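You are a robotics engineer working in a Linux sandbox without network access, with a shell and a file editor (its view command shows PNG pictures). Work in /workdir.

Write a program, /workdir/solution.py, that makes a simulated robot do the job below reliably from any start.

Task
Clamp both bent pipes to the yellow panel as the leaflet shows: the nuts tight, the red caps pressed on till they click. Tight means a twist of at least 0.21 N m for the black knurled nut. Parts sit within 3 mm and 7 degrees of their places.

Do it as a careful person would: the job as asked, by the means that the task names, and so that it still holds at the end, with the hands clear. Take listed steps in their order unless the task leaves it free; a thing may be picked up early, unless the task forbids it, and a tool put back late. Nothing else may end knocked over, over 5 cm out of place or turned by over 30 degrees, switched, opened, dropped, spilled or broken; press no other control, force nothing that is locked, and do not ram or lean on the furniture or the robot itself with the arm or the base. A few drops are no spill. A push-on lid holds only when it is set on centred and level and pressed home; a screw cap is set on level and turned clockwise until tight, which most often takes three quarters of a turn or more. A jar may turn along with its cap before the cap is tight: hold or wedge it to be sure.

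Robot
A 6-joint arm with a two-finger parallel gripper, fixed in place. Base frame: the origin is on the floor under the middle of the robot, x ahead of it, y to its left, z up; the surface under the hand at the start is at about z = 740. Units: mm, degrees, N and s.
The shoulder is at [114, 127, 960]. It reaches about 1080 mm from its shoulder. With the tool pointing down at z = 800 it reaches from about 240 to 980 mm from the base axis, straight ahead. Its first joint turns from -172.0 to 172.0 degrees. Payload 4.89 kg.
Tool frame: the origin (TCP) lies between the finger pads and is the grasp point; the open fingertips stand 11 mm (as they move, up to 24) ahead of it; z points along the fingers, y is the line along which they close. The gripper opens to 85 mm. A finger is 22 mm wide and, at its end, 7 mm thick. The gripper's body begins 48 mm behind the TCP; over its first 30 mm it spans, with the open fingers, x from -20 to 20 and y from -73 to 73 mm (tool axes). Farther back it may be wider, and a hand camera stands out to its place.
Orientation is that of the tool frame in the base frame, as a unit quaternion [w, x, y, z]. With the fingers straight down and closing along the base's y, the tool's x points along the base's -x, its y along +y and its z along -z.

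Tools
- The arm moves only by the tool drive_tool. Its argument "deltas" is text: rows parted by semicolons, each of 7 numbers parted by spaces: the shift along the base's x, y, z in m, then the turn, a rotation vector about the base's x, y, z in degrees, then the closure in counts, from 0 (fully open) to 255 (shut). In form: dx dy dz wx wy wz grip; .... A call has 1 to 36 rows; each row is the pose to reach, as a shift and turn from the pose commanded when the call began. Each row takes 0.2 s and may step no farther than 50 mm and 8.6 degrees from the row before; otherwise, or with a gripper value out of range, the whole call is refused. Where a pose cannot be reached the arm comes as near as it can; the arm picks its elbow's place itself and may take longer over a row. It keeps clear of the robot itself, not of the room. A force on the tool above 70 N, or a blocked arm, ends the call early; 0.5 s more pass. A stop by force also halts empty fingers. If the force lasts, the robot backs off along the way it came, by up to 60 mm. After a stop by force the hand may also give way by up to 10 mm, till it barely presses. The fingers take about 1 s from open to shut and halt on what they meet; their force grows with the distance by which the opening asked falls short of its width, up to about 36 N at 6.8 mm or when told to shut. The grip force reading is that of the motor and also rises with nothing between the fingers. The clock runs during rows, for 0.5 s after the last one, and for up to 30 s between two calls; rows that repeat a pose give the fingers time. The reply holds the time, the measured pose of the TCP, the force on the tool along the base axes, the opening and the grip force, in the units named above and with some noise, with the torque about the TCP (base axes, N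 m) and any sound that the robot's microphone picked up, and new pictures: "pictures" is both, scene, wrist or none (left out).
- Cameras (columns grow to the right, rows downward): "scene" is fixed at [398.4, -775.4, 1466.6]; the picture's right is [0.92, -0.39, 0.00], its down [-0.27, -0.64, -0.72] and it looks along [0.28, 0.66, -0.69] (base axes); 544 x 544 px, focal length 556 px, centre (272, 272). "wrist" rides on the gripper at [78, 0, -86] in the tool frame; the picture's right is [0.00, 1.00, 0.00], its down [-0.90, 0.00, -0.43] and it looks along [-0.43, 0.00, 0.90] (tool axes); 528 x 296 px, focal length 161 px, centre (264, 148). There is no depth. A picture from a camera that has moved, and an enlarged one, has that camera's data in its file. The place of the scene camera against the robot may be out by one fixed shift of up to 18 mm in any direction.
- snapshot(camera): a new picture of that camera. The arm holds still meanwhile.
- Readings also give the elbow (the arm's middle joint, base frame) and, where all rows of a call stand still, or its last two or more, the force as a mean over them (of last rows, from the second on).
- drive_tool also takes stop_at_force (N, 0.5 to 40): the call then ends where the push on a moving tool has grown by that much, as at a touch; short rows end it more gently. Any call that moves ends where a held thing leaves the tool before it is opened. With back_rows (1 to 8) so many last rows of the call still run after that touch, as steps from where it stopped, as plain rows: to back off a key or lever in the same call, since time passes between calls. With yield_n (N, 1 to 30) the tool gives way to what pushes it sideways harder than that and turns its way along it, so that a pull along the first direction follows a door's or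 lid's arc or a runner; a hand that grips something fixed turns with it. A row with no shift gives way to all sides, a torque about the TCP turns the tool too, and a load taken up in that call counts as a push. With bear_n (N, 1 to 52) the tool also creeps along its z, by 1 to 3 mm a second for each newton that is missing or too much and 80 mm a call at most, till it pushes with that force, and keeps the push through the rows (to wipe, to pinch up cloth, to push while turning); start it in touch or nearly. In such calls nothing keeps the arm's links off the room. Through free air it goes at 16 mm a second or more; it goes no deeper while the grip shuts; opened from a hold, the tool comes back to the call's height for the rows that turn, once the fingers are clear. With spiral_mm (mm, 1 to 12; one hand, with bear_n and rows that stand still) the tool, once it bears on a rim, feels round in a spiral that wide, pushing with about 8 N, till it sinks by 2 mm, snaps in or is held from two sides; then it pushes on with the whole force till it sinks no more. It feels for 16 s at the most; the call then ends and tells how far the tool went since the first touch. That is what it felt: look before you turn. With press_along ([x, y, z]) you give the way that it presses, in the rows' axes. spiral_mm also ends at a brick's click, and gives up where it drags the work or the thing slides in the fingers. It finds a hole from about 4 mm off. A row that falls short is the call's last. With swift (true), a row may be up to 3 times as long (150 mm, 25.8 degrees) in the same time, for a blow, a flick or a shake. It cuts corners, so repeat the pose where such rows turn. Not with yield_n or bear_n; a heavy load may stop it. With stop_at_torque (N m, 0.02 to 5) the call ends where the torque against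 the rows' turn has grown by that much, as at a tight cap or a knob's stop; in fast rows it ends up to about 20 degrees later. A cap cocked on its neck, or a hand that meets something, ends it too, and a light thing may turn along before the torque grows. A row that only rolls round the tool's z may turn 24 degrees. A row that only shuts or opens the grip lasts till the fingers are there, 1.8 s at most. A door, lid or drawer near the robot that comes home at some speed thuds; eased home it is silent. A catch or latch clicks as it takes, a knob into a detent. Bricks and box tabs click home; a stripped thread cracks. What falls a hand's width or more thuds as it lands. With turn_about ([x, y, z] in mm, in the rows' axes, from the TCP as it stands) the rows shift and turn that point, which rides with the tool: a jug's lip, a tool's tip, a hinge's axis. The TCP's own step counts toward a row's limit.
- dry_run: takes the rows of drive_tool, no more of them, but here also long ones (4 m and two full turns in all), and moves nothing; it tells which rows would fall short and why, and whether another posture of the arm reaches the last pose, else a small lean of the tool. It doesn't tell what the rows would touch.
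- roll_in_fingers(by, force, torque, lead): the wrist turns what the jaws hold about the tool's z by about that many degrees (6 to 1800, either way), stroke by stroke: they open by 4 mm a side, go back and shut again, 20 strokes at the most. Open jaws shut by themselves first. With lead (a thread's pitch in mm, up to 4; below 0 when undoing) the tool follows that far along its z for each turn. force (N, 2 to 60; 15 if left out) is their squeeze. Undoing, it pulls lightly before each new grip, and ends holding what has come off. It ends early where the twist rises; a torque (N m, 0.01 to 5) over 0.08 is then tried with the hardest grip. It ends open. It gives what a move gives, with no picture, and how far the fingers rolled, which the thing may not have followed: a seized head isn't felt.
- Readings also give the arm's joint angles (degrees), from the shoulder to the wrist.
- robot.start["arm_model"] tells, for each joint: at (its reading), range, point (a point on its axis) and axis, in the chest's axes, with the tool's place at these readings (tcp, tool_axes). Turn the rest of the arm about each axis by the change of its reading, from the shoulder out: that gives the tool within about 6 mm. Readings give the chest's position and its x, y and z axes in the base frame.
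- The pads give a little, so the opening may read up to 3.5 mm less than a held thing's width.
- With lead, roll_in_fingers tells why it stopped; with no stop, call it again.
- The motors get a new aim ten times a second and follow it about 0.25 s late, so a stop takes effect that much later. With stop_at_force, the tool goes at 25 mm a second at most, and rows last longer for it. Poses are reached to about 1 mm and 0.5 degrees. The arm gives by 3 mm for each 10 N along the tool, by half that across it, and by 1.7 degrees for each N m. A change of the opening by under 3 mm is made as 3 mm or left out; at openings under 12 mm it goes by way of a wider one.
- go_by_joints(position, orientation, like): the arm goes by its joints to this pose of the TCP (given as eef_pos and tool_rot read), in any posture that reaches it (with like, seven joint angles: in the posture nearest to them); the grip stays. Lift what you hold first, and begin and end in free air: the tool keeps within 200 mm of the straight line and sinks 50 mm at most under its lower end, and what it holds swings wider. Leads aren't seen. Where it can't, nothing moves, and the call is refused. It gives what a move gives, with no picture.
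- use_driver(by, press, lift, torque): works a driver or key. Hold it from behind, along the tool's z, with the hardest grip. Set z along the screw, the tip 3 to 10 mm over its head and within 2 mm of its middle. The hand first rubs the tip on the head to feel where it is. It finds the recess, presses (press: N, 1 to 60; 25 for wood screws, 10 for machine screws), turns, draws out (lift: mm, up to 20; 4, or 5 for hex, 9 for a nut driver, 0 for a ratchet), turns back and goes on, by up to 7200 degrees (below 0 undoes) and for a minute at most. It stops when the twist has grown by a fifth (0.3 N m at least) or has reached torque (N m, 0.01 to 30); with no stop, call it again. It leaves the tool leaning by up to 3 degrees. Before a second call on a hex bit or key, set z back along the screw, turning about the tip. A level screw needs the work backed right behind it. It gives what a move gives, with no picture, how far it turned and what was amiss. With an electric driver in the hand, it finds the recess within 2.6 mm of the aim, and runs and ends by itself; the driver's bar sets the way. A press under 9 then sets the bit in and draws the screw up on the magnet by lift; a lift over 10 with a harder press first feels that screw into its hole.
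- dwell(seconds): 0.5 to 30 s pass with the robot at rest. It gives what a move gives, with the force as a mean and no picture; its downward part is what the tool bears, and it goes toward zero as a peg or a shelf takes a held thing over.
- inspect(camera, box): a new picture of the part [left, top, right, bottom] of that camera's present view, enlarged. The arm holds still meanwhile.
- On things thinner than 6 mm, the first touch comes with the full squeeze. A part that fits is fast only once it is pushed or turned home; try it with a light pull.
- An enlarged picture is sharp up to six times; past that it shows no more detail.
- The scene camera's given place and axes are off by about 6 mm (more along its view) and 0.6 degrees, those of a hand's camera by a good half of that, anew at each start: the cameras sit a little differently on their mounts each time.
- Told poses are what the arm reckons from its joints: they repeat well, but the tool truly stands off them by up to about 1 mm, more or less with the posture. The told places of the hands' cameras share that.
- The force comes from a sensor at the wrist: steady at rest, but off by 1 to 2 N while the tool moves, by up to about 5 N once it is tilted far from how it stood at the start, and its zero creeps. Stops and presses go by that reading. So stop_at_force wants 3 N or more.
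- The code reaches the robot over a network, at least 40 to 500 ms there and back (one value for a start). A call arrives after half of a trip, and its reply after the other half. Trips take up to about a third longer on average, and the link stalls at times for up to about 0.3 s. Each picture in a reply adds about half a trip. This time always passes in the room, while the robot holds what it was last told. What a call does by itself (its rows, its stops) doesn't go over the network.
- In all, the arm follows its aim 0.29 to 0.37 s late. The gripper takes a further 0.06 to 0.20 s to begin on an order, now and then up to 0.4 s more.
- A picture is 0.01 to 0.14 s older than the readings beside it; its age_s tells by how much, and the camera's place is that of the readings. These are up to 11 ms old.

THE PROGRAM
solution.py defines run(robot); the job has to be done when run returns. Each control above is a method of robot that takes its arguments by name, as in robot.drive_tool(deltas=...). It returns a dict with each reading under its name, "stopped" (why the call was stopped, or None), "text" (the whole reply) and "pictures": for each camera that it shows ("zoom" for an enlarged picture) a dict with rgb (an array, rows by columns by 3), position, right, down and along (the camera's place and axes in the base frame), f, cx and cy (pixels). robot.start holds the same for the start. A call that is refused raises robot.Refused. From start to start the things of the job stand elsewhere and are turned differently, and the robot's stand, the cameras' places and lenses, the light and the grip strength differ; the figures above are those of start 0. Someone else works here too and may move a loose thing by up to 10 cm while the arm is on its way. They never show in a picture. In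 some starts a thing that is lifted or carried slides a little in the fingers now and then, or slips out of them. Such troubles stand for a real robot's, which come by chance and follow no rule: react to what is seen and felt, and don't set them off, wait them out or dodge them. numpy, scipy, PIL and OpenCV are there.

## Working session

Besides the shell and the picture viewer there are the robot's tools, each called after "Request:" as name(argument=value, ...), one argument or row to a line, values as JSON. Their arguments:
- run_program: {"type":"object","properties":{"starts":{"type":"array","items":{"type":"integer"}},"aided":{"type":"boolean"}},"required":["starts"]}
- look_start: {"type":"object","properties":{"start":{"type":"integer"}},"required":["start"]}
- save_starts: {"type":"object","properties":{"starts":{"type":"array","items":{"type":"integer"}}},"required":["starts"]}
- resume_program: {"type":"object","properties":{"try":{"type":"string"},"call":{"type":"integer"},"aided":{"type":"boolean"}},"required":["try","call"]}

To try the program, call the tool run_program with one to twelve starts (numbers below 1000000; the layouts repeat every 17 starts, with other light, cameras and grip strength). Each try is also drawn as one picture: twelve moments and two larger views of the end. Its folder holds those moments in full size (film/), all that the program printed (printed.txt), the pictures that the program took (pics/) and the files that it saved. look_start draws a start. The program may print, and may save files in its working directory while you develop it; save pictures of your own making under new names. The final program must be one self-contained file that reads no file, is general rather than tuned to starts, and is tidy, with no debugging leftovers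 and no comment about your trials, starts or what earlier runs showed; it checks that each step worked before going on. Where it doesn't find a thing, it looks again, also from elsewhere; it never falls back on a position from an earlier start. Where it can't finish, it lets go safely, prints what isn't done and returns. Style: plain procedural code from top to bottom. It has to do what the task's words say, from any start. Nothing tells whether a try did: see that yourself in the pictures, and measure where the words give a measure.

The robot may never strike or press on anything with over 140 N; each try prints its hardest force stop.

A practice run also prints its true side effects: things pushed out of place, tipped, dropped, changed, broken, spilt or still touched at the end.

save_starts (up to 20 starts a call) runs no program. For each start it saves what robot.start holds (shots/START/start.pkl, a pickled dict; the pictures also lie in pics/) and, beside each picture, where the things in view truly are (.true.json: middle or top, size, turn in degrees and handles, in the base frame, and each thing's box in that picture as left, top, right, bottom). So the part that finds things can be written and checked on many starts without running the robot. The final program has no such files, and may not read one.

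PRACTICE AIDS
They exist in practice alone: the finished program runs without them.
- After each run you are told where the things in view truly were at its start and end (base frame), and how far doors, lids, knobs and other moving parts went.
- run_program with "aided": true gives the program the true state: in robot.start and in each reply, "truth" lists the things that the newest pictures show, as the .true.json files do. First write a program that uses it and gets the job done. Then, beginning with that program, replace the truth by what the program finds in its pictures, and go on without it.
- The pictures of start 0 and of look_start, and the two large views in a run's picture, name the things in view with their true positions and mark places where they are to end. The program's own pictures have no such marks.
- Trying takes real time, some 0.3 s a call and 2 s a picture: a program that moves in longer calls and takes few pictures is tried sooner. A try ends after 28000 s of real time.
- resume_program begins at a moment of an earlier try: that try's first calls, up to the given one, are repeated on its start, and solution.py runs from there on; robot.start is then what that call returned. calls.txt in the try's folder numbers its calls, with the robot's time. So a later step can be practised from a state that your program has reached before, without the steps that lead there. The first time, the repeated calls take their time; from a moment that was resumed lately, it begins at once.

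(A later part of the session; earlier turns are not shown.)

```bash
cd /workdir && cat src/e_hand.py
```

```text
# ---------------------------------------------------------------- taking and setting down

def travel(goal, sweep=0.0):
    """Pass over the things to the goal, keeping the hand and what sweeps round it off the leaflet."""
    limit = cell.panel[0, 3] + PANEL_SIZE[0] / 2 - sweep
    for end in (tool_pose(), goal):
        if end[0, 3] > limit + 5 and (sweep or apart(tool_pose(), goal) > 60):
            move(frame(limit - end[0, 3]) @ end, 35.0)
    move(goal, 35.0)


def rise(height=HOVER_HEIGHT):
    if tool_pose()[2, 3] < cell.table + height - 2:
        move(hovering(tool_pose(), height), 25.0)


def above_of(pose):
    """How far the tool stands above this pose."""
    return tool_pose()[2, 3] - pose[2, 3]


def around_it(kind, pose, margin):
    """The corners of a box round a small part."""
    reach = SIZES[kind][0] / 2 + margin
    return pose[:3, 3] + grid_of((-reach, reach), (-reach, reach), (0, SIZES[kind][2]))


def look_closely(thing, grip):
    """Measure a loose thing from above, and leave the hand over it; false if it is no longer there."""
    if thing.kind in PIPES and thing.pose[2, 3] < cell.panel[2, 3]:
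        pose = measure_pipe(thing.kind, thing.pose)
        if pose is None:
            return False
        thing.pose = pose
    rise()
    set_opening(FULL_OPENING)
    travel(hovering(thing.pose @ grip.pose))
    if thing.kind in PIPES:
        end = carried(thing.pose, min(pipe_ends(thing.kind), key=lambda end: np.linalg.norm(end - grip.pose[:3, 3])))
        mouth = see_mouth(end)
        return mouth is not None and np.linalg.norm(mouth - end) < 4
    picture = close_up(around_it(thing.kind, thing.pose, 10))
    pose, _ = search(picture, thing.kind, thing.pose, 7.5, np.arange(-12, 13, 3))
    pose, support = fit_standing(picture, thing.kind, pose)
    clarity = edge_strength(picture, visible_outline(picture, OUTLINES[thing.kind], pose), pose[None])[0]
    note("look", thing.kind, clarity, support, (inverse(thing.pose) @ pose)[:2, 3], picture=(picture, OUTLINES[thing.kind], pose))  # DEV
    thing.pose = pose
    return clarity > 0.45


def see_mouth(guess, height_spread=0.0):
    """The middle of the pipe's mouth that lies near this point, or None."""
    picture = close_up(guess + grid_of((-20, 20), (-20, 20), [0]))
    shifts = np.arange(-9, 9.1, 0.75)
    poses = frame(*guess) @ nudges(grid_of(shifts, shifts, [-height_spread, 0, height_spread], [0], [0], [0]))
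    best = poses[edge_strength(picture, mouth_outline(FROM_ABOVE), poses).argmax()]
    pose, support = fit([picture], mouth_outline, best, (3, 3, height_spread, 0, 0, 0), (1, 0.6, 0.4, 0.3))
    note("mouth", support, pose[:3, 3] - guess, picture=(picture, mouth_outline, pose))  # DEV
    return pose[:3, 3] if support > 0.6 else None


def visit_mouth(guess, height_spread=0.0):
    """The same, seen from straight above."""
    rise()
    set_opening(FULL_OPENING)
    travel(viewpoint(guess[0], guess[1], cell.table + HOVER_HEIGHT - CAMERA_IN_TOOL[2]))
    return see_mouth(guess, height_spread)


def measure_pipe(kind, guess):
    """A lying pipe's pose from its two mouths; None if they are not there."""
    on_panel = guess[2, 3] > cell.panel[2, 3]
    mouths = [visit_mouth(end, 4.0 if on_panel else 0.0) for end in carried(guess, pipe_ends(kind))]
    if any(mouth is None for mouth in mouths):
        return None
    across, middle = mouths[0] - mouths[1], np.mean(mouths, axis=0)
    if abs(np.linalg.norm(across) - 2 * PIPES[kind].half_width) > 3:
        return None
    return frame(*middle, np.degrees(np.arctan2(-across[0], across[1]))) @ frame(PIPES[kind].length, 0, -END_HEIGHT)


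def holding(grip):
    return abs(opening() - grip.width) < 3.6


def carrying_height(kind):
    return HOVER_HEIGHT + (45 if kind in PIPES else 0)


def take(plan):
    """Grip the thing where it lies; false if that did not work."""
    thing, grip = plan.thing, plan.grip
    if not look_closely(thing, grip):
        return False
    set_opening(grip.width + FINGER_PLAY)
    grasp = thing.pose @ grip.pose
    move(raised(grasp, 45), 25.0)
    if feel(grasp, 5):
        note("blocked", above_of(grasp))  # DEV
        return False
    set_opening(grip.width - 5 if thing.kind == "cap" else 0)
    note("gripped", thing.kind, grip.width, "lean", tilt_of(grasp), opening(), cell.reading["grasp_force"], cell.reading["ft_force"], grasp[:3, 3])  # DEV
    if not holding(grip):
        set_opening(grip.width + FINGER_PLAY)
        return False
    cell.loose = [other for other in cell.loose if other is not thing]
    cell.in_hand = plan
    grip.held = inverse(tool_pose()) @ thing.pose
    return True


def let_go():
    set_opening(cell.in_hand.grip.width + RELEASE_PLAY)
    cell.in_hand = None
    rise()


def carry(pose):
    """Carry the held thing over the others until it hangs above this pose; false if it is lost."""
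    kind, grip = cell.in_hand.thing.kind, cell.in_hand.grip
    rise(carrying_height(kind))
    if holding(grip):
        travel(hovering(pose @ inverse(grip.held), carrying_height(kind)), 220.0 if kind in PIPES else 0.0)
    return holding(grip)


def put_back():
    """Set what the fingers hold down where it was taken from; false if they hold nothing."""
    plan = cell.in_hand
    held = plan is not None and holding(plan.grip)
    note("PUT BACK", held)  # DEV
    held = held and carry(plan.thing.pose)
    if held:
        feel(raised(plan.thing.pose, -8) @ inverse(plan.grip.held), 4)
        cell.loose.append(plan.thing)
    if plan:
        let_go()
    rise()
    return held


def come_down(home, width):
    """Bring the fingers, opened this wide, down to a tool pose; true if they touch something before."""
    rise()
    set_opening(width)
    travel(hovering(home))
    move(raised(home, 25), 25.0)
    return feel(home, 4)


def draw_clear(things, target):
    """Draw one of the things, none of which can be gripped where it lies, out with the fingertips."""
    for thing in things:
        drag = plan_drag(thing, target)
        note("DRAG", thing.kind, thing.pose[:3, 3], drag and (tilt_of(drag[0]), drag[1]))  # DEV
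        if drag and come_down(raised(drag[0], -6), 0):
            drive([[*(share * drag[1] - (0, 0, 2.5)), 0, 0, 0] for share in np.linspace(0, 1, 16)])
            note("dragged", cell.reading["ft_force"], cell.reading["stopped"], tool_pose()[:3, 3] - drag[0][:3, 3])  # DEV
            break
    rise()


def fetch(kind, target):
    """Get a thing of this kind into the fingers, held so that it can be brought to the target."""
    for offset in (0, 30, -30, 15, -15, 0):
        things = [thing for thing in cell.loose if thing.kind == kind]
        plan = best_plan(things, target)
        if plan is None:
            draw_clear(things, target)
        elif take(plan):
            return plan
        note("FETCH FAILED", kind, len(things), plan is not None)  # DEV
        survey(offset)
    raise Failed(f"no {NAMES[kind]} can be picked up")


def moved_outline(pose, edges):
    return np.hstack([carried(pose, edges[:, :3]), edges[:, 3:] @ pose[:3, :3].T])


def measure_in_hand(kind, grip):
    """See how a small part sits in the fingers now; false if it cannot be made out there."""
    tool = tool_pose()
    picture = close_up(around_it(kind, tool @ grip.held, 12))
    pads = frame(z=tip_length(grip.width) - 5)
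    part = inverse(pads) @ grip.held
    outline = lambda eye: moved_outline(part, OUTLINES[kind](carried(inverse(part), eye)))
    reaches = (2, 1.5, 1, 0.6, 0.4)
    found, support = fit([picture], outline, tool @ pads, (1.5, 0.5, 0.1, 0.2, 1, 0.2), reaches)
    change = inverse(tool @ pads) @ found  # DEV
    note("in hand", kind, support, change[:3, 3], turn_between(np.eye(4), change), opening(), picture=(picture, outline, found))  # DEV
    if support < 0.6:
        slides = tool @ pads @ nudges(grid_of(np.arange(-10, 11), [0], np.arange(-4, 9), [0], np.arange(-20, 21, 4), [0]))
        best = slides[edge_strength(picture, visible_outline(picture, outline, tool @ pads), slides).argmax()]
        slid, slid_support = fit([picture], outline, best, (1.5, 0.5, 1.5, 0.2, 3, 0.2), reaches)
        change = inverse(tool @ pads) @ slid  # DEV
        note("SLID", kind, slid_support, change[:3, 3], turn_between(np.eye(4), change), picture=(picture, outline, slid))  # DEV
        if slid_support > support + 0.15:
            found, support = slid, slid_support
    grip.held = inverse(tool) @ found @ part
    return support > 0.3


def measure_pipe_in_hand(kind, grip):
    """See how far the pipe has turned in the fingers about its upright end."""
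    tool = tool_pose()
    pipe = grip.held
    outline = lambda eye: moved_outline(pipe, tube_outline(kind, carried(inverse(pipe), eye)))
    picture = snapshot()
    found, support = fit([warmth_picture(picture)], outline, tool, (2, 0.5, 2, 3, 3, 3), (14, 10, 7, 5, 3, 2))
    turn = wrapped(yaw_of(found @ pipe) - yaw_of(tool @ pipe))
    note("in hand", kind, support, turn, (inverse(tool) @ found)[:3, 3], turn_between(tool, found), picture=(picture, outline, found))  # DEV
    if support > 0.4:
        grip.held = nudges([0, 0, 0, *(turn * tool[2, :3])]) @ pipe


def bring(plan, gap):
    """Hold a small part this far above its goal, as the hand camera sees it; false if it is lost."""
    grip = plan.grip
    above = raised(plan.goal, gap)
    if not carry(above):
        return False
    move(raised(above, 4) @ inverse(grip.held), 20.0)
    if not (holding(grip) and measure_in_hand(plan.thing.kind, grip)):
        return False
    move(above @ inverse(grip.held))
    return True
```

```bash
cd /workdir && cat src/f_fit.py src/g_job.py; cat dev/build.py dev/notes.py
```

```text
# ---------------------------------------------------------------- seating things

def work_in(home, across, span, gripped=True):
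    """Bear on a thing and drag it to and fro until it drops into its seat.

    The tool touches the thing, and stands at home once that is seated. The seats have sharp rims,
    on which a straight push does not centre anything. Gives the number of drags, or None if they fail."""
    shove((0, 0, -above_of(home) - BEARING_DEPTH))
    twists = iter([0.0, 0.8, -1.6, 2.4, -3.2] + [1.6, -1.6] * 20)
    offset, step, lowest, drags = 0.0, 1.2, above_of(home), 0
    log = [above_of(home)]  # DEV
    while drags < 30 and above_of(home) > 0.6 + 0.03 * drags:
        twist = 0.0
        if above_of(home) > lowest + 0.6 or offset * np.sign(step) >= span:
            step, lowest, twist = -step, above_of(home), next(twists)
            log.append("R")  # DEV
        lowest = min(lowest, above_of(home))
        offset, drags = offset + step, drags + 1
        shove(step * across, twist)
        log.append(above_of(home))  # DEV
    seated = above_of(home) < 1.5
    if gripped and drags:
        shove(-offset * across)
    note("work in", seated, offset, " ".join(x if x == "R" else "%.1f" % x for x in log), "end %.1f" % above_of(home))  # DEV
    shove((0, 0, BEARING_DEPTH / 2))
    return drags if seated else None


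def pointing_at(spot, width):
    """The tool pose with the fingertips on either side of this spot along its y, the handier way round."""
    poses = [spot @ frame(z=tip_length(width), yaw=yaw) @ POINTING_DOWN for yaw in (0, 180)]
    return min(poses, key=lambda pose: abs(arm_posture(pose)[1]))


def touch(spot, width):
    """Set the fingertips on top of something; gives the tool's pose if it were level with the spot."""
    home = pointing_at(spot, width)
    come_down(raised(home, -4), width)
    return home


def excess_height(kind, index):
    """How much too high a part on a stud stands, by touch."""
    home = touch(seat(kind, index) @ frame(z=SIZES[kind][2], yaw=90), 16 if kind == "nut" else 38)
    return above_of(home)


def slip_over(plan, entry):
    """Lower the held part over the stud or tube that it meets so far above its goal.

    Gives the tool's pose with the part as low as the fingers can take it, or None if it finds no way in."""
    home = plan.goal @ inverse(plan.grip.held)
    short = 6.0 if plan.thing.kind == "plate" and plan.grip.width > PLATE_SIZE[1] else 0.0
    feel(raised(home, short or -3), 5)
    note("down", plan.thing.kind, tool_pose()[:3, 3] - home[:3, 3], "entry", entry, cell.reading["ft_force"])  # DEV
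    if above_of(home) > entry - 2.5:
        drive([np.zeros(6)] * 2, bear_n=8, spiral_mm=4, press_along=[0, 0, -1])
        note("spiral", tool_pose()[:3, 3] - home[:3, 3], cell.reading["ft_force"], cell.reading["stopped"])  # DEV
        shove((0, 0, 1))
        if above_of(home) > entry - 2.5:
            return None
        home[:2, 3] = tool_pose()[:2, 3]
    return raised(home, short) if holding(plan.grip) else None


def catching_way(kind, index):
    """The level direction in which a part may catch on the rims of its seat."""
    return seat(kind, index)[:3, 0 if kind == "upper" else 1]


def reseat(kind, index):
    """Square a clamp half, with its plate if it has one, and work it down again."""
    half = "upper" if kind == "plate" else kind
    length = HALF_SIZE[0]
    grasp = pointing_at(seat(half, index) @ frame(z=7, yaw=90), length)
    come_down(grasp, length + 20)
    set_opening(0)
    set_opening(length + 20)
    excess = excess_height(kind, index)
    note("RESEAT", kind, index, excess)  # DEV
    if excess > SEATED:
        come_down(grasp, length + FINGER_PLAY)
        set_opening(0)
        work_in(raised(tool_pose(), -excess), catching_way(half, index), 4.5)
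        set_opening(length + RELEASE_PLAY)


def make_sure_of(kind, index):
    """Feel that a clamp half or plate is down on its seat, and seat it again if it is not."""
    for allowed in (SEATED, SEATED, 1.5 * SEATED, 2 * SEATED, 2 * SEATED):
        excess = excess_height(kind, index)
        note("excess", kind, index, excess)  # DEV
        if excess < -3:
            break
        if excess < allowed:
            return
        reseat(kind, index)
    raise Failed(f"the {NAMES[kind]} is not down on its seat")


# ---------------------------------------------------------------- the steps of the leaflet

def set_on(kind, goal, tip):
    """Fetch a part and lower it over the stud or tube whose tip is at this height; it is still held then."""
    gap = tip - goal[2, 3]
    entry = gap - (PLATE_SIZE[2] - PLATE_SHEET if kind == "plate" else 0)
    for _ in range(4):
        plan = fetch(kind, goal)
        home = slip_over(plan, entry) if bring(plan, gap + 6) else None
        if home is not None:
            cell.fitted.append(SimpleNamespace(kind=kind, pose=goal))
            return home
        if not put_back():
            survey()
    raise Failed(f"a {NAMES[kind]} does not go on")


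def fit_clamp_part(kind, index):
    if kind == "plate":
        make_sure_of("upper", index)
    home = set_on(kind, seat(kind, index), cell.panel[2, 3] + STUD_TOP)
    if kind != "plate" or above_of(home) > 1.2:
        work_in(home, catching_way(kind, index), 4.5)
    let_go()
    make_sure_of(kind, index)


def lay_pipe(plan):
    """Lay the held pipe onto the lower halves, or only shift it there; false if it does not get there."""
    grip = plan.grip
    if apart(plan.thing.pose, plan.goal) < 15:
        move(raised(plan.goal, plan.thing.pose[2, 3] - plan.goal[2, 3] + 1) @ inverse(grip.held), 3.0)
    elif carry(plan.goal):
        move(raised(plan.goal, 55) @ inverse(grip.held), 20.0)
        measure_pipe_in_hand(plan.thing.kind, grip)
        move(raised(plan.goal, 48) @ inverse(grip.held))
    home = plan.goal @ inverse(grip.held)
    if holding(grip):
        feel(raised(home, -4), 4)
    note("pipe down", tool_pose()[:3, 3] - home[:3, 3], cell.reading["ft_force"], opening())  # DEV
    if not holding(grip) or above_of(home) > 12:
        return False
    let_go()
    return True


def bed_pipe(kind):
    """Work the pipe into its three grooves with the fingertips, until it lies deep in all of them."""
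    deep = 0
    for index in (2, 0, 1) * 3:
        outward = GROOVE_OFFSET * (1 if kind == "outer" else -1) * (-1 if STUDS[index][1] < 0 else 1)
        crown = seat("upper", index) @ frame(outward, 0, TUBE_RADIUS)
        drags = work_in(touch(crown, 20), crown[:3, 0], 10, gripped=False)
        deep = 0 if drags is None else 1 if drags else deep + 1
        if deep == 3:
            break
    rise()
    return deep > 0


def fit_pipe(kind, _):
    goal = seat(kind)
    for allowed in (1.2, 1.6, 2.5, 3.0, 3.0, 4.0, 4.0):
        plan = fetch(kind, goal)
        lying = measure_pipe(kind, goal) if lay_pipe(plan) else None
        if lying is None:
            if not put_back():
                survey()
            continue
        marks = np.vstack([pipe_ends(kind), (0, 0, 0)])
        misses = (carried(lying, marks) - carried(goal, marks))[:, :2]
        note("pipe lies", kind, misses.ravel(), lying[2, 3] - goal[2, 3], yaw_of(lying) - yaw_of(goal))  # DEV
        if max(np.abs(misses[:2]).max(), abs(misses[2, 1]) / 1.3) < allowed:
            if bed_pipe(kind):
                cell.fitted.append(SimpleNamespace(kind=kind, pose=goal))
                return
            lying = measure_pipe(kind, goal)
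        if lying is not None:
            cell.loose.append(SimpleNamespace(kind=kind, pose=lying))
    raise Failed(f"the {NAMES[kind]} does not go into its grooves")


def twist_on():
    """Grip the nut hard and turn it on bit by bit; gives the greatest twist that it stood, in N m."""
    slack = cell.reading["ft_torque"][2]
    set_opening(0)
    twists = [0.0]
    while len(twists) < 25 and max(twists) < TWIST_WANTED:
        drive([[0, 0, 0, 0, 0, -1.5]])
        twists.append(cell.reading["ft_torque"][2] - slack)
    note("twist", max(twists), slack, np.array(twists), cell.reading["grasp_force"])  # DEV
    set_opening(NUT_SIZE[0] + FINGER_PLAY)
    return max(twists)


def roll(grasp, degrees, torque):
    """Screw the nut on or off with the fingers at this pose; true if the twist rose to the torque."""
    move(grasp)
    cell.reading = cell.robot.roll_in_fingers(by=degrees, force=20, torque=torque, lead=np.sign(degrees) * THREAD_PITCH)
    stopped = cell.reading["stopped"]
    note("rolled", cell.reading.get("fingers rolled"), stopped, cell.reading.get("heard"), tool_pose()[:3, 3] - grasp[:3, 3])  # DEV
    set_opening(NUT_SIZE[0] + FINGER_PLAY)
    return bool(stopped)


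def tighten(index):
    """Screw the nut down until it is both tight and low on its plate."""
    grasp = pointing_at(seat("nut", index) @ frame(z=7), NUT_SIZE[0])
    stopped = False
    for _ in range(6):
        height = excess_height("nut", index)
        note("nut height", index, height)  # DEV
        come_down(grasp, NUT_SIZE[0] + FINGER_PLAY)
        if height < 2 and twist_on() >= TWIST_NEEDED:
            return
        if height >= 2 and stopped:
            roll(grasp, -540, 1.0)
            reseat("plate", index)
            stopped = False
        else:
            stopped = any(roll(grasp, 1080, 0.2) for _ in range(3))
    raise Failed("a nut does not come tight")


def fit_nut(kind, index):
    make_sure_of("plate", index)
    set_on(kind, seat(kind, index), cell.panel[2, 3] + STUD_TOP)
    let_go()
    tighten(index)


def check_nut(_, index):
    tighten(index)


def fit_cap(kind, index):
    goal = seat(kind, index)
    mouth = visit_mouth(goal[:3, 3] + (0, 0, CAP_DEPTH), 2.0)
    if mouth is None:
        raise Failed("a pipe's end is not where it belongs")
    goal[:2, 3] = mouth[:2]
    cell.snaps = 0
    set_on(kind, goal, goal[2, 3] + CAP_DEPTH)
    let_go()
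    home = touch(goal @ frame(z=CAP_SIZE[2]), 0)
    note("cap touched", above_of(home), cell.snaps)  # DEV
    while not cell.snaps and cell.reading["ft_force"][2] < CAP_FORCE and above_of(home) > -3:
        shove((0, 0, -1.5))
    note("cap pressed", above_of(home), cell.snaps, cell.reading["ft_force"])  # DEV
    shove((0, 0, -1.5))
    rise()
    if not cell.snaps:
        raise Failed("a cap does not click")


def run(robot):
    begin(robot)
    studs = (2, 0, 1)
    steps = ([(fit_clamp_part, "lower", index) for index in studs]
             + [(fit_pipe, kind, 0) for kind in ("outer", "inner")]
             + [(fit_clamp_part, kind, index) for kind in ("upper", "plate") for index in studs]
             + [(fit_nut, "nut", index) for index in studs]
             + [(check_nut, "nut", index) for index in studs[:2]]
             + [(fit_cap, "cap", index) for index in range(4)])
    try:
        calibrate()
        survey()
        note("found", sorted(thing.kind for thing in cell.loose), cell.panel[:3, 3], yaw_of(cell.panel))  # DEV
        while steps:
            step, kind, index = steps[0]
            checkpoint(len(steps), kind, index)  # DEV
            step(kind, index)
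            steps.pop(0)
        print("Both pipes are clamped, the nuts are tight and the caps have clicked.")
    except (Failed, robot.Refused) as trouble:
        print(f"Stopped: {trouble}.")
        print("Not done: " + ", ".join(NAMES[kind] for _, kind, _ in steps) + ".")
        put_back()
# build.py            -> dev/sol.py only
# build.py dev        -> solution.py with notes
# build.py final      -> solution.py without
# build.py RUN LEFT   -> solution.py that resumes RUN at the step with LEFT steps left
import glob,sys,re
s=''.join(open(f).read() for f in sorted(glob.glob('/workdir/src/[a-z]_*.py')))
dev=s+open('/workdir/dev/notes.py').read()
open('/workdir/dev/sol.py','w').write(dev)
a=sys.argv[1:]
if a==['dev']: open('/workdir/solution.py','w').write(dev)
elif a==['final']: open('/workdir/solution.py','w').write(''.join(l for l in s.splitlines(True) if not l.rstrip().endswith('# DEV')))
elif a:
    d=glob.glob('/workdir/runs/'+a[0]+'*')[0]; left=int(a[1]); stop=int(a[2]) if len(a)>2 else 0
    dev=dev.replace('    begin(robot)\n    studs','    restore(robot,"%s/s%02d.state")\n    studs'%(d,left)).replace('        calibrate()\n        survey()\n','        steps=steps[-%d:len(steps)-%d]\n'%(left,stop)).replace('checkpoint(len(steps),','checkpoint(len(steps)+%d,'%stop)
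    open('/workdir/solution.py','w').write(dev)
    t=re.search(r'== STEP %d .* t=([\d.]+)'%left,open(d+'/printed.txt').read()).group(1)
    print(d.split('/')[-1],[l for l in open(d+'/calls.txt') if ' %s s'%t in l])


import pickle
np.set_printoptions(precision=2,suppress=True,linewidth=200)
_count=[0]
def note(*a,picture=None):
    tag=''
    if picture is not None:
        p,outline,pose=picture; _count[0]+=1; tag='[n%03d]'%_count[0]
        raw=np.clip(p.image+.5,0,255).astype(np.uint8); im=raw.copy()
        if outline is not None:
            E=visible_outline(p,outline,pose)
            for u,v in project(p,carried(pose,E[:,:3])): cv2.circle(im,(int((u-.5)*16),int((v-.5)*16)),13,(255,0,255),-1,cv2.LINE_AA,4)
        cv2.imwrite('n%03d_%s.jpg'%(_count[0],'_'.join(str(x) for x in a[:2] if isinstance(x,str)).replace(' ','')),im[...,::-1])
        q=SimpleNamespace(**vars(p)); q.image=raw
        pickle.dump(dict(p=q,pose=pose,mounts=cell.mounts,args=a),open('n%03d.pkl'%_count[0],'wb'))
    print('%6.1f'%cell.reading['t'],*['%.2f'%x if isinstance(x,(float,np.floating)) else str(x) for x in a],tag,flush=True)
def checkpoint(left,kind,index):
    d={k:v for k,v in vars(cell).items() if k not in('robot',)}
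    pickle.dump(d,open('s%02d.state'%left,'wb')); print('== STEP',left,kind,index,'t=%.1f'%cell.reading['t'],flush=True)
def restore(robot,path):
    vars(cell).update(pickle.load(open(path,'rb'))); cell.robot=robot; cell.reading=robot.dwell(seconds=.5)
```

```bash
cd /workdir && python3 dev/build.py dev && python3 -c "import ast;ast.parse(open('solution.py').read())" && ls runs | tail -5
```

```text
039_start36
039_start37
039_start38
040_start35
041_start36
```

Request:
run_program(
  starts=[39,40],
)

```text
start 39: the program ran to its end; ended at 596 s after 329 calls; force stops 0; side effects: none; picture: runs/042_start39/film.png
truly, at the start (base frame, mm): 
truly, at the end (base frame, mm): 
an 0.00 56.00 35.30 [0.0, 0.0, 0.7] [632.25 156.23 764.91] 
 180.1 in hand lower 0.72 [ 0.45 -0.59  0.04] [ 0.01 -0.07 -0.01] 56.00 [n006]
 185.5 down lower [-0.23 -0.03  2.46] entry 50.50 [0.0, -0.1, -0.4] 
 186.9 work in True 0.00 -0.3 end -0.3 
 201.4 excess lower 1 -0.67 
== STEP 17 outer 0 t=201.4
 209.7 mouth 1.00 [0.15 0.95 0.  ] [n007]
 213.9 mouth 1.00 [0.4  0.83 0.  ] [n008]
 218.5 mouth 1.00 [-0.14 -0.32  0.  ] [n009]
 227.1 gripped outer 15.00 lean 0.00 15.20 35.90 [0.3, 0.2, 0.9] [715.76  52.21 797.92] 
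 238.4 in hand outer 0.73 -0.93 [-0.11 -0.01  0.86] [-1.36  1.43 -0.95] [n010]
 243.6 pipe down [ 0.43 -0.52  2.1 ] [0.7, 0.0, -1.7] 15.20 
 251.7 mouth 0.98 [-1.48 -1.12  1.13] [n011]
 255.9 mouth 1.00 [ 0.17 -1.21 -0.93] [n012]
 255.9 pipe lies outer [-1.48 -1.17  0.17 -1.16 -0.66  0.43] 0.10 0.50 
 260.1 mouth 1.00 [-0.27  0.08  0.  ] [n013]
 268.5 gripped outer 15.00 lean 0.00 14.70 36.10 [0.4, -0.2, 0.3] [ 670.88 -274.35  822.82] 
 271.3 pipe down [0.48 0.24 2.4 ] [0.9, -0.4, 1.1] 14.70 
 279.2 mouth 1.00 [-0.82  0.11  2.33] [n014]
 283.4 mouth 1.00 [0.72 0.02 2.61] [n015]
 283.4 pipe lies outer [-0.81  0.06  0.72  0.07 -0.06  1.54] 2.47 0.46 
 295.0 work in True 1.20 0.6 -0.2 end -0.2 
 328.1 work in True -7.20 1.5 1.6 1.6 1.8 3.7 R 3.8 3.8 3.8 3.9 3.5 3.2 2.8 2.7 1.7 0.3 end 0.3 
 342.6 work in True 0.00 -0.3 end -0.3 
 367.6 work in True -6.00 1.4 3.0 R 3.3 3.3 3.3 2.5 1.0 -0.1 end -0.1 
 383.1 work in True 0.00 -0.1 end -0.1 
 397.4 work in True 0.00 -0.3 end -0.3 
== STEP 16 inner 0 t=402.5
 408.5 mouth 0.25 [-7.32  4.77  0.  ] [n016]
 412.3 mouth 1.00 [-0.42  0.92  0.  ] [n017]
 412.3 FETCH FAILED inner 1 True 
 441.2 mouth 0.00 [-4.5   3.75  0.  ] [n018]
 445.0 mouth 1.00 [0.1 0.7 0. ] [n019]
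 445.0 FETCH FAILED inner 1 True 
 473.0 mouth 0.00 [-4.5   3.75  0.  ] [n020]
 476.8 mouth 1.00 [-0.22 -0.21  0.  ] [n021]
 476.8 FETCH FAILED inner 1 True 
 506.0 mouth 0.00 [-3.75  3.    0.  ] [n022]
 509.9 mouth 1.00 [-0.65  1.07  0.  ] [n023]
 509.9 FETCH FAILED inner 1 True 
 538.3 mouth 0.00 [-5.25  2.25  0.  ] [n024]
 542.1 mouth 1.00 [-0.01 -0.14  0.  ] [n025]
 542.1 FETCH FAILED inner 1 True 
 571.5 mouth 0.00 [-5.25  3.75  0.  ] [n026]
 575.0 mouth 1.00 [-0.31  0.84  0.  ] [n027]
 575.0 FETCH FAILED inner 1 True 
Stopped: no small pipe can be picked up.
Not done: small pipe, upper clamp half, upper clamp half, upper clamp half, cover plate, cover plate, cover plate, nut, nut, nut, nut, nut, cap, cap, cap, cap.
 595.6 PUT BACK False

start 40: the program ran to its end; ended at 1991 s after 882 calls; force stops 0; side effects: none; picture: runs/042_start40/film.png
truly, at the start (base frame, mm): 
truly, at the end (base frame, mm): green clamp shell middle [755.0, -157.0, 763.0], turned 90.0 degrees; green clamp shell middle [754.0, 3.0, 781.0], turned 90.0 degrees; steel cover plate middle [754.0, 3.0, 786.0], turned 91.0 degrees; green clamp shell middle [754.0, 3.0, 763.0], turned 90.0 degrees; green clamp shell middle [838.0, -78.0, 781.0], turned 0.0 degrees; steel cover plate middle [754.0, -158.0, 786.0], turned 90.0 degrees; green clamp shell middle [838.0, -78.0, 763.0], turned -180.0 degrees; green clamp shell middle [755.0, -157.0, 781.0], turned -90.0 degrees; steel cover plate middle [837.0, -77.0, 786.0], turned 180.0 degrees; large bent pipe middle [761.0, -77.0, 797.0], turned -90.0 degrees; small bent pipe middle [760.0, -77.0, 797.0], turned -90.0 degrees; black knurled nut middle [754.0, 2.0, 799.0], turned 99.0 degrees; black knurled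 nut middle [755.0, -158.0, 799.0], turned 43.0 degrees; red pipe cap middle [669.0, 17.0, 829.0], turned 64.0 degrees; red pipe cap middle [697.0, -143.0, 829.0], turned -130.0 degrees; red pipe cap middle [696.0, -13.0, 829.0], turned -171.0 degrees
10 
1731.7 twist 0.31 0.02 [0.   0.21 0.21 0.17 0.15 0.11 0.07 0.14 0.19 0.25 0.25 0.31] 28.00 
== STEP 5 nut 0 t=1733.2
1742.5 nut height 0 -0.10 
1759.9 twist 0.30 0.02 [0.   0.16 0.19 0.23 0.29 0.3 ] 28.10 
== STEP 4 cap 0 t=1761.3
1768.8 mouth 1.00 [-0.49  0.51  0.4 ] [n052]
1774.3 look cap 0.82 0.90 [0.08 0.11] [n053]
1783.1 gripped cap 20.70 lean 0.00 20.70 17.10 [-1.2, 0.4, 0.3] [ 552.99 -249.02  769.35] 
1789.7 in hand cap 0.97 [-0.33 -0.14 -0.  ] [ 0.01  0.88 -0.  ] 20.70 [n054]
1793.4 down cap [ 0.02 -0.06  1.21] entry 12.60 [-0.7, 0.6, 0.6] 
1803.1 cap touched 1.24 0 
1814.4 EVENT snap None [697.9 -11.6 861.1] 0.00 
1814.4 cap pressed -0.36 1 [-7.2, 2.0, 27.0] 
== STEP 3 cap 1 t=1818.6
1823.2 mouth 1.00 [-0.32  0.67  0.02] [n055]
1828.7 look cap 0.83 0.93 [ 0.27 -0.09] [n056]
1837.5 gripped cap 20.70 lean 0.00 20.70 16.40 [-1.6, 0.1, 0.2] [ 634.11 -317.55  769.35] 
1844.0 in hand cap 0.88 [0.32 0.41 0.02] [-0.03  0.61 -0.  ] 20.40 [n057]
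1847.7 down cap [0.24 0.05 2.38] entry 12.60 [-1.2, 0.5, 0.9] 
1858.5 cap touched 1.34 0 
1870.1 EVENT snap None [ 696.9 -141.9  861.2] 0.00 
1870.1 cap pressed -0.26 1 [-7.3, 3.3, 26.9] 
== STEP 2 cap 2 t=1874.3
1879.0 mouth 1.00 [-0.69  0.43 -0.15] [n058]
1883.7 look cap 0.81 0.90 [ 0.34 -0.03] [n059]
1893.0 gripped cap 20.70 lean 0.00 20.40 16.30 [-1.0, 0.9, -0.2] [ 636.54 -273.45  769.35] 
1899.8 in hand cap 0.94 [-0.24 -0.05 -0.01] [0.02 1.25 0.  ] 20.40 [n060]
1903.2 down cap [ 0.01 -0.31 10.41] entry 12.60 [-0.1, 0.7, -0.9] 
1910.3 spiral [-0.69 -1.41  0.71] [-2.8, -0.9, 0.6] stopped in row 2: it sank and bears again, or is held from two sides; the commanded pose is now the measured one 
1921.3 cap touched 1.44 0 
1927.6 EVENT snap None [669.4  18.4 861.5] 0.00 
1927.6 cap pressed 0.04 1 [-5.1, 1.2, 14.7] 
== STEP 1 cap 3 t=1931.8
1936.6 mouth 1.00 [-0.25 -0.57 -0.12] [n061]
1941.9 look cap 0.81 0.90 [ 0.05 -0.04] [n062]
1950.0 gripped cap 20.70 lean 16.00 20.40 18.20 [-0.3, 0.8, 0.6] [ 838.89 -510.37  771.46] 
1957.2 in hand cap 0.79 [-0.37  0.   -0.  ] [-0.    0.59  0.  ] 20.40 [n063]
1960.5 down cap [ 0.49  0.31 10.66] entry 12.60 [-1.0, 0.8, -0.1] 
1967.0 spiral [ 0.19 -0.19  1.36] [0.5, 2.0, 0.9] stopped in row 2: it sank and bears again, or is held from two sides; the commanded pose is now the measured one 
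1978.8 cap touched 1.34 0 
1986.3 EVENT snap None [ 670.8 -173.4  861.2] 0.00 
1986.3 cap pressed -0.26 1 [-3.5, 1.3, 16.8] 
Both pipes are clamped, the nuts are tight and the caps have clicked.
```

```bash
cd /workdir && cat runs/042_start40/printed.txt | cut -c1-220 | head -230
```

```text
  50.8 found ['cap', 'cap', 'cap', 'cap', 'inner', 'lower', 'lower', 'lower', 'nut', 'nut', 'nut', 'outer', 'plate', 'plate', 'plate', 'upper', 'upper', 'upper'] [768.21 -77.62 752.44] 0.02 
== STEP 20 lower 2 t=50.8
  65.6 look lower 0.82 1.00 [0.28 0.01] [n001]
  74.2 gripped lower 56.00 lean 0.00 56.10 27.00 [-0.6, -0.3, 0.9] [724.95 443.82 765.01] 
  82.8 in hand lower 0.90 [-0.61  0.4   0.01] [-0.05  0.06  0.09] 56.10 [n002]
  88.5 down lower [-0.02 -0.25 -0.01] entry 50.50 [-0.9, -0.3, 1.0] 
  89.8 work in True 0.00 -0.1 end -0.1 
 103.5 excess lower 2 -0.57 
== STEP 19 lower 0 t=103.5
 113.8 look lower 0.83 1.00 [-0.15  0.7 ] [n003]
 122.4 gripped lower 56.00 lean 0.00 56.10 27.00 [-0.5, 0.1, 1.1] [654.68 205.49 765.01] 
 129.8 in hand lower 0.76 [0.07 1.08 0.04] [ 0.02  0.39 -0.1 ] 56.10 [n004]
 135.0 down lower [ 0.69 -0.1  -0.04] entry 50.50 [-0.2, -0.5, 1.1] 
 136.3 work in True 0.00 -0.0 end -0.0 
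 149.9 excess lower 0 -0.57 
== STEP 18 lower 1 t=149.9
 155.7 look lower 0.79 0.99 [0.04 0.4 ] [n005]
 164.1 gripped lower 30.00 lean 0.00 30.00 28.30 [-0.7, 0.3, 0.6] [733.52 121.35 770.78] 
 171.6 in hand lower 0.89 [0.05 0.68 0.07] [-0.02  0.22  0.06] 30.00 [n006]
 176.9 down lower [0.29 0.26 0.03] entry 50.50 [0.1, -0.3, 1.4] 
 178.2 work in True 0.00 -0.1 end -0.1 
 193.6 excess lower 1 -0.57 
== STEP 17 outer 0 t=193.6
 203.1 mouth 0.98 [ 1.1  -1.15  0.  ] [n007]
 206.2 mouth 1.00 [ 0.42 -0.39  0.  ] [n008]
 210.1 mouth 1.00 [-0.2  0.1  0. ] [n009]
 218.4 gripped outer 15.00 lean 0.00 15.30 27.80 [-1.0, 0.4, 0.5] [831.92 360.54 798.02] 
 230.9 in hand outer 0.57 -1.45 [ 0.35 -0.01 -0.39] [-2.1   1.39 -1.47] [n010]
 235.8 pipe down [ 0.51 -0.42  4.3 ] [-0.6, 0.3, -1.6] 15.30 
 245.6 mouth 1.00 [ 2.8  -0.77  5.23] [n011]
 249.5 mouth 1.00 [ 2.31 -0.76  7.04] [n012]
 249.5 pipe lies outer [ 2.8  -0.76  2.31 -0.76  2.56 -1.24] 6.13 -0.15 
 253.6 mouth 1.00 [ 0.5 -0.7  0. ] [n013]
 261.6 gripped outer 15.00 lean 0.00 15.60 27.70 [-1.0, -0.2, 0.8] [ 672.85 -173.41  828.95] 
 264.7 pipe down [-0.59  0.54 -1.47] [-0.6, -0.6, 1.1] 15.60 
 272.9 mouth 1.00 [ 0.29 -0.06  2.58] [n014]
 276.9 mouth 1.00 [-1.63  0.03 -0.38] [n015]
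 276.9 pipe lies outer [ 0.29 -0.02 -1.63 -0.01 -0.68 -1.86] 1.10 -0.58 
 280.8 mouth 1.00 [-0.73  0.53  0.  ] [n016]
 288.7 gripped outer 15.00 lean 0.00 14.70 28.00 [-1.4, 0.2, 1.0] [ 668.91 -172.66  823.92] 
 291.4 pipe down [ 0.07 -0.41  1.1 ] [-0.8, -0.4, 0.4] 14.70 
 298.9 mouth 1.00 [ 1.29 -0.55  3.35] [n017]
 302.8 mouth 1.00 [ 0.63 -0.42  0.78] [n018]
 302.8 pipe lies outer [ 1.29 -0.48  0.63 -0.48  0.96 -1.11] 2.07 -0.20 
 312.6 work in True 0.00 0.5 end 0.5 
 342.3 work in True -4.80 2.3 2.2 2.2 2.3 3.9 R 4.1 4.1 4.1 4.2 3.3 2.8 1.7 0.0 end 0.0 
 360.7 work in True 4.80 1.3 1.3 1.3 0.7 0.1 end 0.1 
 386.6 work in True -8.40 2.1 4.0 R 4.1 4.1 4.1 4.0 3.2 2.6 1.4 -0.3 end -0.3 
 401.3 work in True 0.00 -0.3 end -0.3 
 414.9 work in True 0.00 -0.1 end -0.1 
== STEP 16 inner 0 t=419.6
 426.9 mouth 1.00 [-0.43 -0.91  0.  ] [n019]
 429.8 mouth 1.00 [-0.69 -1.38  0.  ] [n020]
 433.4 mouth 1.00 [ 0.21 -0.06  0.  ] [n021]
 441.7 gripped inner 15.00 lean 0.00 0.00 20.80 [-0.8, -0.1, 0.4] [ 802.72 -266.07  802.02] 
 443.2 FETCH FAILED inner 1 True 
 473.9 mouth 0.98 [ 0.1  -1.61  0.  ] [n022]
 476.8 mouth 1.00 [-0.17 -1.61  0.  ] [n023]
 481.8 mouth 1.00 [0.08 0.29 0.  ] [n024]
 489.7 gripped inner 15.00 lean 0.00 14.70 27.90 [-1.3, 0.2, 0.4] [ 816.88 -328.71  802.02] 
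 502.0 in hand inner 0.47 -1.13 [-1.77  0.05  0.41] [-1.91 -0.85 -1.11] [n025]
 506.9 pipe down [-0.11 -0.43  1.5 ] [-1.6, 0.3, -1.7] 14.70 
 517.1 mouth 1.00 [-2.06 -0.42  0.71] [n026]
 520.7 mouth 1.00 [-0.26 -0.36  0.89] [n027]
 520.7 pipe lies inner [-2.06 -0.4  -0.26 -0.38 -1.17  1.36] 0.80 0.79 
 524.9 mouth 0.98 [-0.27 -0.14  0.  ] [n028]
 533.3 gripped inner 15.00 lean 0.00 14.70 27.20 [-0.9, 0.0, 0.6] [ 697.28 -143.02  827.61] 
 536.3 pipe down [ 0.34 -0.29  0.8 ] [-0.3, 0.2, 0.7] 14.70 
 543.8 mouth 1.00 [-4.04 -0.47 -1.83] [n029]
 547.3 mouth 1.00 [-1.38 -0.49 -1.67] [n030]
 547.3 pipe lies inner [-4.04 -0.49 -1.38 -0.46 -2.74  2.11] -1.75 1.18 
 551.3 mouth 0.98 [-0.19  0.01  0.  ] [n031]
 559.0 gripped inner 15.00 lean 0.00 15.30 28.10 [-0.5, 0.6, 2.3] [ 696.16 -143.11  825.07] 
 562.0 pipe down [-0.29  0.34 -1.45] [-0.4, 0.5, 1.7] 15.30 
 570.3 mouth 1.00 [-1.85  0.71 -0.28] [n032]
 573.8 mouth 1.00 [-0.22  0.49 -0.39] [n033]
 573.8 pipe lies inner [-1.85  0.59 -0.22  0.6  -1.05  2.18] -0.34 0.72 
 595.5 work in True -9.60 4.5 5.2 R 5.2 5.2 5.2 4.9 4.1 4.1 2.5 2.4 -0.4 end -0.4 
 612.6 work in True 2.40 0.9 0.8 0.6 end 0.6 
 625.7 work in True 0.00 -0.3 end -0.3 
 640.4 work in True 0.00 -0.3 end -0.3 
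== STEP 15 upper 2 t=645.1
 650.6 look upper 0.75 1.00 [-0.03  0.36] [n034]
 659.4 gripped upper 56.00 lean 0.00 56.10 27.00 [-0.7, -0.3, 0.2] [571.25  69.94 764.01] 
 666.7 in hand upper 0.92 [ 0.62 -0.41  0.04] [ 0.1   0.52 -0.12] 56.10 [n035]
 671.2 down upper [-0.42 -0.12  2.96] entry 33.20 [-0.2, -0.4, 2.2] 
 679.9 work in True -3.60 2.0 3.5 R 3.5 3.5 3.4 -0.2 end -0.1 
 693.7 excess upper 2 -0.17 
== STEP 14 upper 0 t=693.7
 700.4 look upper 0.77 1.00 [ 0.09 -0.08] [n036]
 709.0 gripped upper 56.00 lean 0.00 56.10 27.40 [-1.4, 0.1, 0.6] [599.21 125.3  764.01] 
 716.4 in hand upper 0.90 [-0.23 -0.07  0.07] [-0.01  0.29  0.04] 56.10 [n037]
 720.9 down upper [-0.77  0.35  0.54] entry 33.20 [-1.0, 0.4, 0.9] 
 722.2 work in True 0.00 0.4 end 0.4 
 735.6 excess upper 0 -0.17 
== STEP 13 upper 1 t=735.6
 741.7 look upper 0.81 1.00 [0.2  0.01] [n038]
 749.6 gripped upper 30.00 lean 0.00 30.00 28.00 [-1.4, 0.5, -0.1] [599.48   6.12 772.78] 
 757.0 in hand upper 0.98 [-0.04 -0.39  0.05] [-0.04  0.04  0.07] 30.00 [n039]
 761.5 down upper [-0.63  0.31  2.15] entry 33.20 [-0.8, -0.2, 1.5] 
 766.5 work in True 2.40 2.0 2.0 0.5 end 0.4 
 781.8 excess upper 1 -0.17 
== STEP 12 plate 2 t=781.8
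 792.4 excess upper 2 -0.27 
 799.7 look plate 0.91 1.00 [-0.08 -0.1 ] [n040]
 808.5 gripped plate 36.00 lean 0.00 36.00 27.90 [-1.2, 0.2, 0.6] [ 546.22 -309.96  765.2 ] 
 816.4 in hand plate 0.91 [-0.37 -0.32 -0.01] [-0.04  0.54 -0.07] 36.00 [n041]
 820.6 down plate [-0.22 -0.13  0.01] entry 15.90 [-1.3, 0.2, 1.6] 
 833.2 excess plate 2 0.33 
== STEP 11 plate 0 t=833.2
 843.8 excess upper 0 -0.17 
 850.2 look plate 0.92 1.00 [-0.32 -0.08] [n042]
 858.9 gripped plate 56.00 lean 0.00 56.10 27.70 [-0.9, 0.8, 0.4] [569.8  -81.16 762.01] 
 865.8 in hand plate 0.94 [-0.12 -0.47  0.02] [ 0.06  0.11 -0.07] 56.10 [n043]
 869.5 down plate [-0.07  0.2   5.38] entry 15.90 [-1.4, 0.4, -0.1] 
 879.6 excess plate 0 0.23 
== STEP 10 plate 1 t=879.6
 888.8 excess upper 1 -0.17 
 894.9 look plate 0.91 0.94 [-0.3   0.16] [n044]
 903.5 gripped plate 56.00 lean 0.00 56.10 27.90 [-1.3, 0.2, 1.0] [ 591.02 -181.25  762.01] 
 909.9 in hand plate 0.87 [-0.9  -0.67  0.  ] [ 0.01  0.72 -0.04] 56.10 [n045]
 913.6 down plate [ 0.01 -0.51  5.7 ] entry 15.90 [-0.9, 0.3, -0.4] 
 924.0 excess plate 1 0.23 
== STEP 9 nut 2 t=924.0
 934.4 excess plate 2 0.33 
 942.8 look nut 0.74 0.92 [-0.07  0.72] [n046]
 951.3 gripped nut 30.00 lean 0.00 29.70 28.10 [-1.1, -0.2, 0.7] [ 584.25 -491.91  768.28] 
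 959.5 in hand nut 0.66 [-0.36 -0.06  0.  ] [-0.02  0.32  0.  ] 29.70 [n047]
 962.9 down nut [-0.42 -0.22  7.6 ] entry 13.90 [-1.5, 0.2, 0.2] 
 974.5 nut height 2 7.60 
1050.9 rolled 1070.00 None None [-1.01  0.29 -3.38] 
1124.6 rolled 1070.00 None None [-0.31  0.19 -2.18] 
1148.3 rolled 26.00 the twist at the wrist rose to the torque asked for None [-0.21  0.29 -0.28] 
1161.1 nut height 2 0.10 
1184.2 twist 0.30 0.01 [0.   0.15 0.2  0.21 0.2  0.21 0.24 0.28 0.21 0.23 0.3 ] 27.70 
== STEP 8 nut 0 t=1185.6
1195.1 excess plate 0 0.33 
1202.5 look nut 0.76 0.82 [-0.28 -0.01] [n048]
1211.0 gripped nut 30.00 lean 0.00 30.00 27.90 [-1.7, -0.1, 0.8] [ 696.99 -346.89  768.28] 
1218.7 in hand nut 0.79 [-0.43 -0.22 -0.01] [0.01 1.26 0.  ] 30.00 [n049]
1222.2 down nut [ 0.09 -0.03  7.62] entry 13.90 [-0.9, 0.4, 1.3] 
1232.1 nut height 0 7.60 
1307.6 rolled 970.00 None None [-0.18  0.32 -1.38] 
1375.5 rolled 970.00 None None [-0.28  0.22 -3.08] 
1406.4 rolled 200.00 the twist at the wrist rose to the torque asked for None [-0.28  0.02 -0.58] 
1418.8 nut height 0 -0.10 
1435.1 twist 0.33 0.02 [0.   0.19 0.23 0.28 0.33] 27.80 
== STEP 7 nut 1 t=1436.5
1447.4 excess plate 1 0.33 
1454.1 look nut 0.78 0.82 [ 0.69 -0.71] [n050]
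1462.2 gripped nut 30.00 lean 0.00 30.00 27.40 [-0.8, 0.3, 0.3] [ 618.47 -380.89  768.28] 
1469.2 in hand nut 0.73 [ 0.11 -0.14  0.01] [-0.01  1.29 -0.  ] 30.00 [n051]
1472.4 down nut [ 0.56  0.01 10.89] entry 13.90 [-2.1, 0.6, -0.1] 
1483.1 nut height 1 7.60 
1560.0 rolled 990.00 None None [-0.04 -0.18 -3.78] 
1629.0 rolled 980.00 None None [-0.34  0.52 -1.28] 
1660.2 rolled 182.00 the twist at the wrist rose to the torque asked for None [ 0.16 -0.38 -0.68] 
1671.7 nut height 1 -0.10 
1696.5 twist 0.34 0.00 [0.   0.2  0.18 0.15 0.14 0.09 0.13 0.15 0.15 0.22 0.26 0.29 0.34] 27.30 
== STEP 6 nut 2 t=1698.1
1707.2 nut height 2 0.10 
1731.7 twist 0.31 0.02 [0.   0.21 0.21 0.17 0.15 0.11 0.07 0.14 0.19 0.25 0.25 0.31] 28.00 
== STEP 5 nut 0 t=1733.2
1742.5 nut height 0 -0.10 
1759.9 twist 0.30 0.02 [0.   0.16 0.19 0.23 0.29 0.3 ] 28.10 
== STEP 4 cap 0 t=1761.3
1768.8 mouth 1.00 [-0.49  0.51  0.4 ] [n052]
1774.3 look cap 0.82 0.90 [0.08 0.11] [n053]
1783.1 gripped cap 20.70 lean 0.00 20.70 17.10 [-1.2, 0.4, 0.3] [ 552.99 -249.02  769.35] 
1789.7 in hand cap 0.97 [-0.33 -0.14 -0.  ] [ 0.01  0.88 -0.  ] 20.70 [n054]
1793.4 down cap [ 0.02 -0.06  1.21] entry 12.60 [-0.7, 0.6, 0.6] 
1803.1 cap touched 1.24 0 
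1814.4 EVENT snap None [697.9 -11.6 861.1] 0.00 
1814.4 cap pressed -0.36 1 [-7.2, 2.0, 27.0] 
== STEP 3 cap 1 t=1818.6
1823.2 mouth 1.00 [-0.32  0.67  0.02] [n055]
1828.7 look cap 0.83 0.93 [ 0.27 -0.09] [n056]
1837.5 gripped cap 20.70 lean 0.00 20.70 16.40 [-1.6, 0.1, 0.2] [ 634.11 -317.55  769.35] 
1844.0 in hand cap 0.88 [0.32 0.41 0.02] [-0.03  0.61 -0.  ] 20.40 [n057]
1847.7 down cap [0.24 0.05 2.38] entry 12.60 [-1.2, 0.5, 0.9] 
1858.5 cap touched 1.34 0 
1870.1 EVENT snap None [ 696.9 -141.9  861.2] 0.00 
1870.1 cap pressed -0.26 1 [-7.3, 3.3, 26.9] 
== STEP 2 cap 2 t=1874.3
1879.0 mouth 1.00 [-0.69  0.43 -0.15] [n058]
1883.7 look cap 0.81 0.90 [ 0.34 -0.03] [n059]
1893.0 gripped cap 20.70 lean 0.00 20.40 16.30 [-1.0, 0.9, -0.2] [ 636.54 -273.45  769.35] 
1899.8 in hand cap 0.94 [-0.24 -0.05 -0.01] [0.02 1.25 0.  ] 20.40 [n060]
1903.2 down cap [ 0.01 -0.31 10.41] entry 12.60 [-0.1, 0.7, -0.9] 
1910.3 spiral [-0.69 -1.41  0.71] [-2.8, -0.9, 0.6] stopped in row 2: it sank and bears again, or is held from two sides; the commanded pose is now the measured one 
1921.3 cap touched 1.44 0 
1927.6 EVENT snap None [669.4  18.4 861.5] 0.00 
1927.6 cap pressed 0.04 1 [-5.1, 1.2, 14.7] 
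== STEP 1 cap 3 t=1931.8
1936.6 mouth 1.00 [-0.25 -0.57 -0.12] [n061]
1941.9 look cap 0.81 0.90 [ 0.05 -0.04] [n062]
1950.0 gripped cap 20.70 lean 16.00 20.40 18.20 [-0.3, 0.8, 0.6] [ 838.89 -510.37  771.46] 
1957.2 in hand cap 0.79 [-0.37  0.   -0.  ] [-0.    0.59  0.  ] 20.40 [n063]
1960.5 down cap [ 0.49  0.31 10.66] entry 12.60 [-1.0, 0.8, -0.1] 
1967.0 spiral [ 0.19 -0.19  1.36] [0.5, 2.0, 0.9] stopped in row 2: it sank and bears again, or is held from two sides; the commanded pose is now the measured one 
1978.8 cap touched 1.34 0 
1986.3 EVENT snap None [ 670.8 -173.4  861.2] 0.00 
1986.3 cap pressed -0.26 1 [-3.5, 1.3, 16.8] 
Both pipes are clamped, the nuts are tight and the caps have clicked.
```

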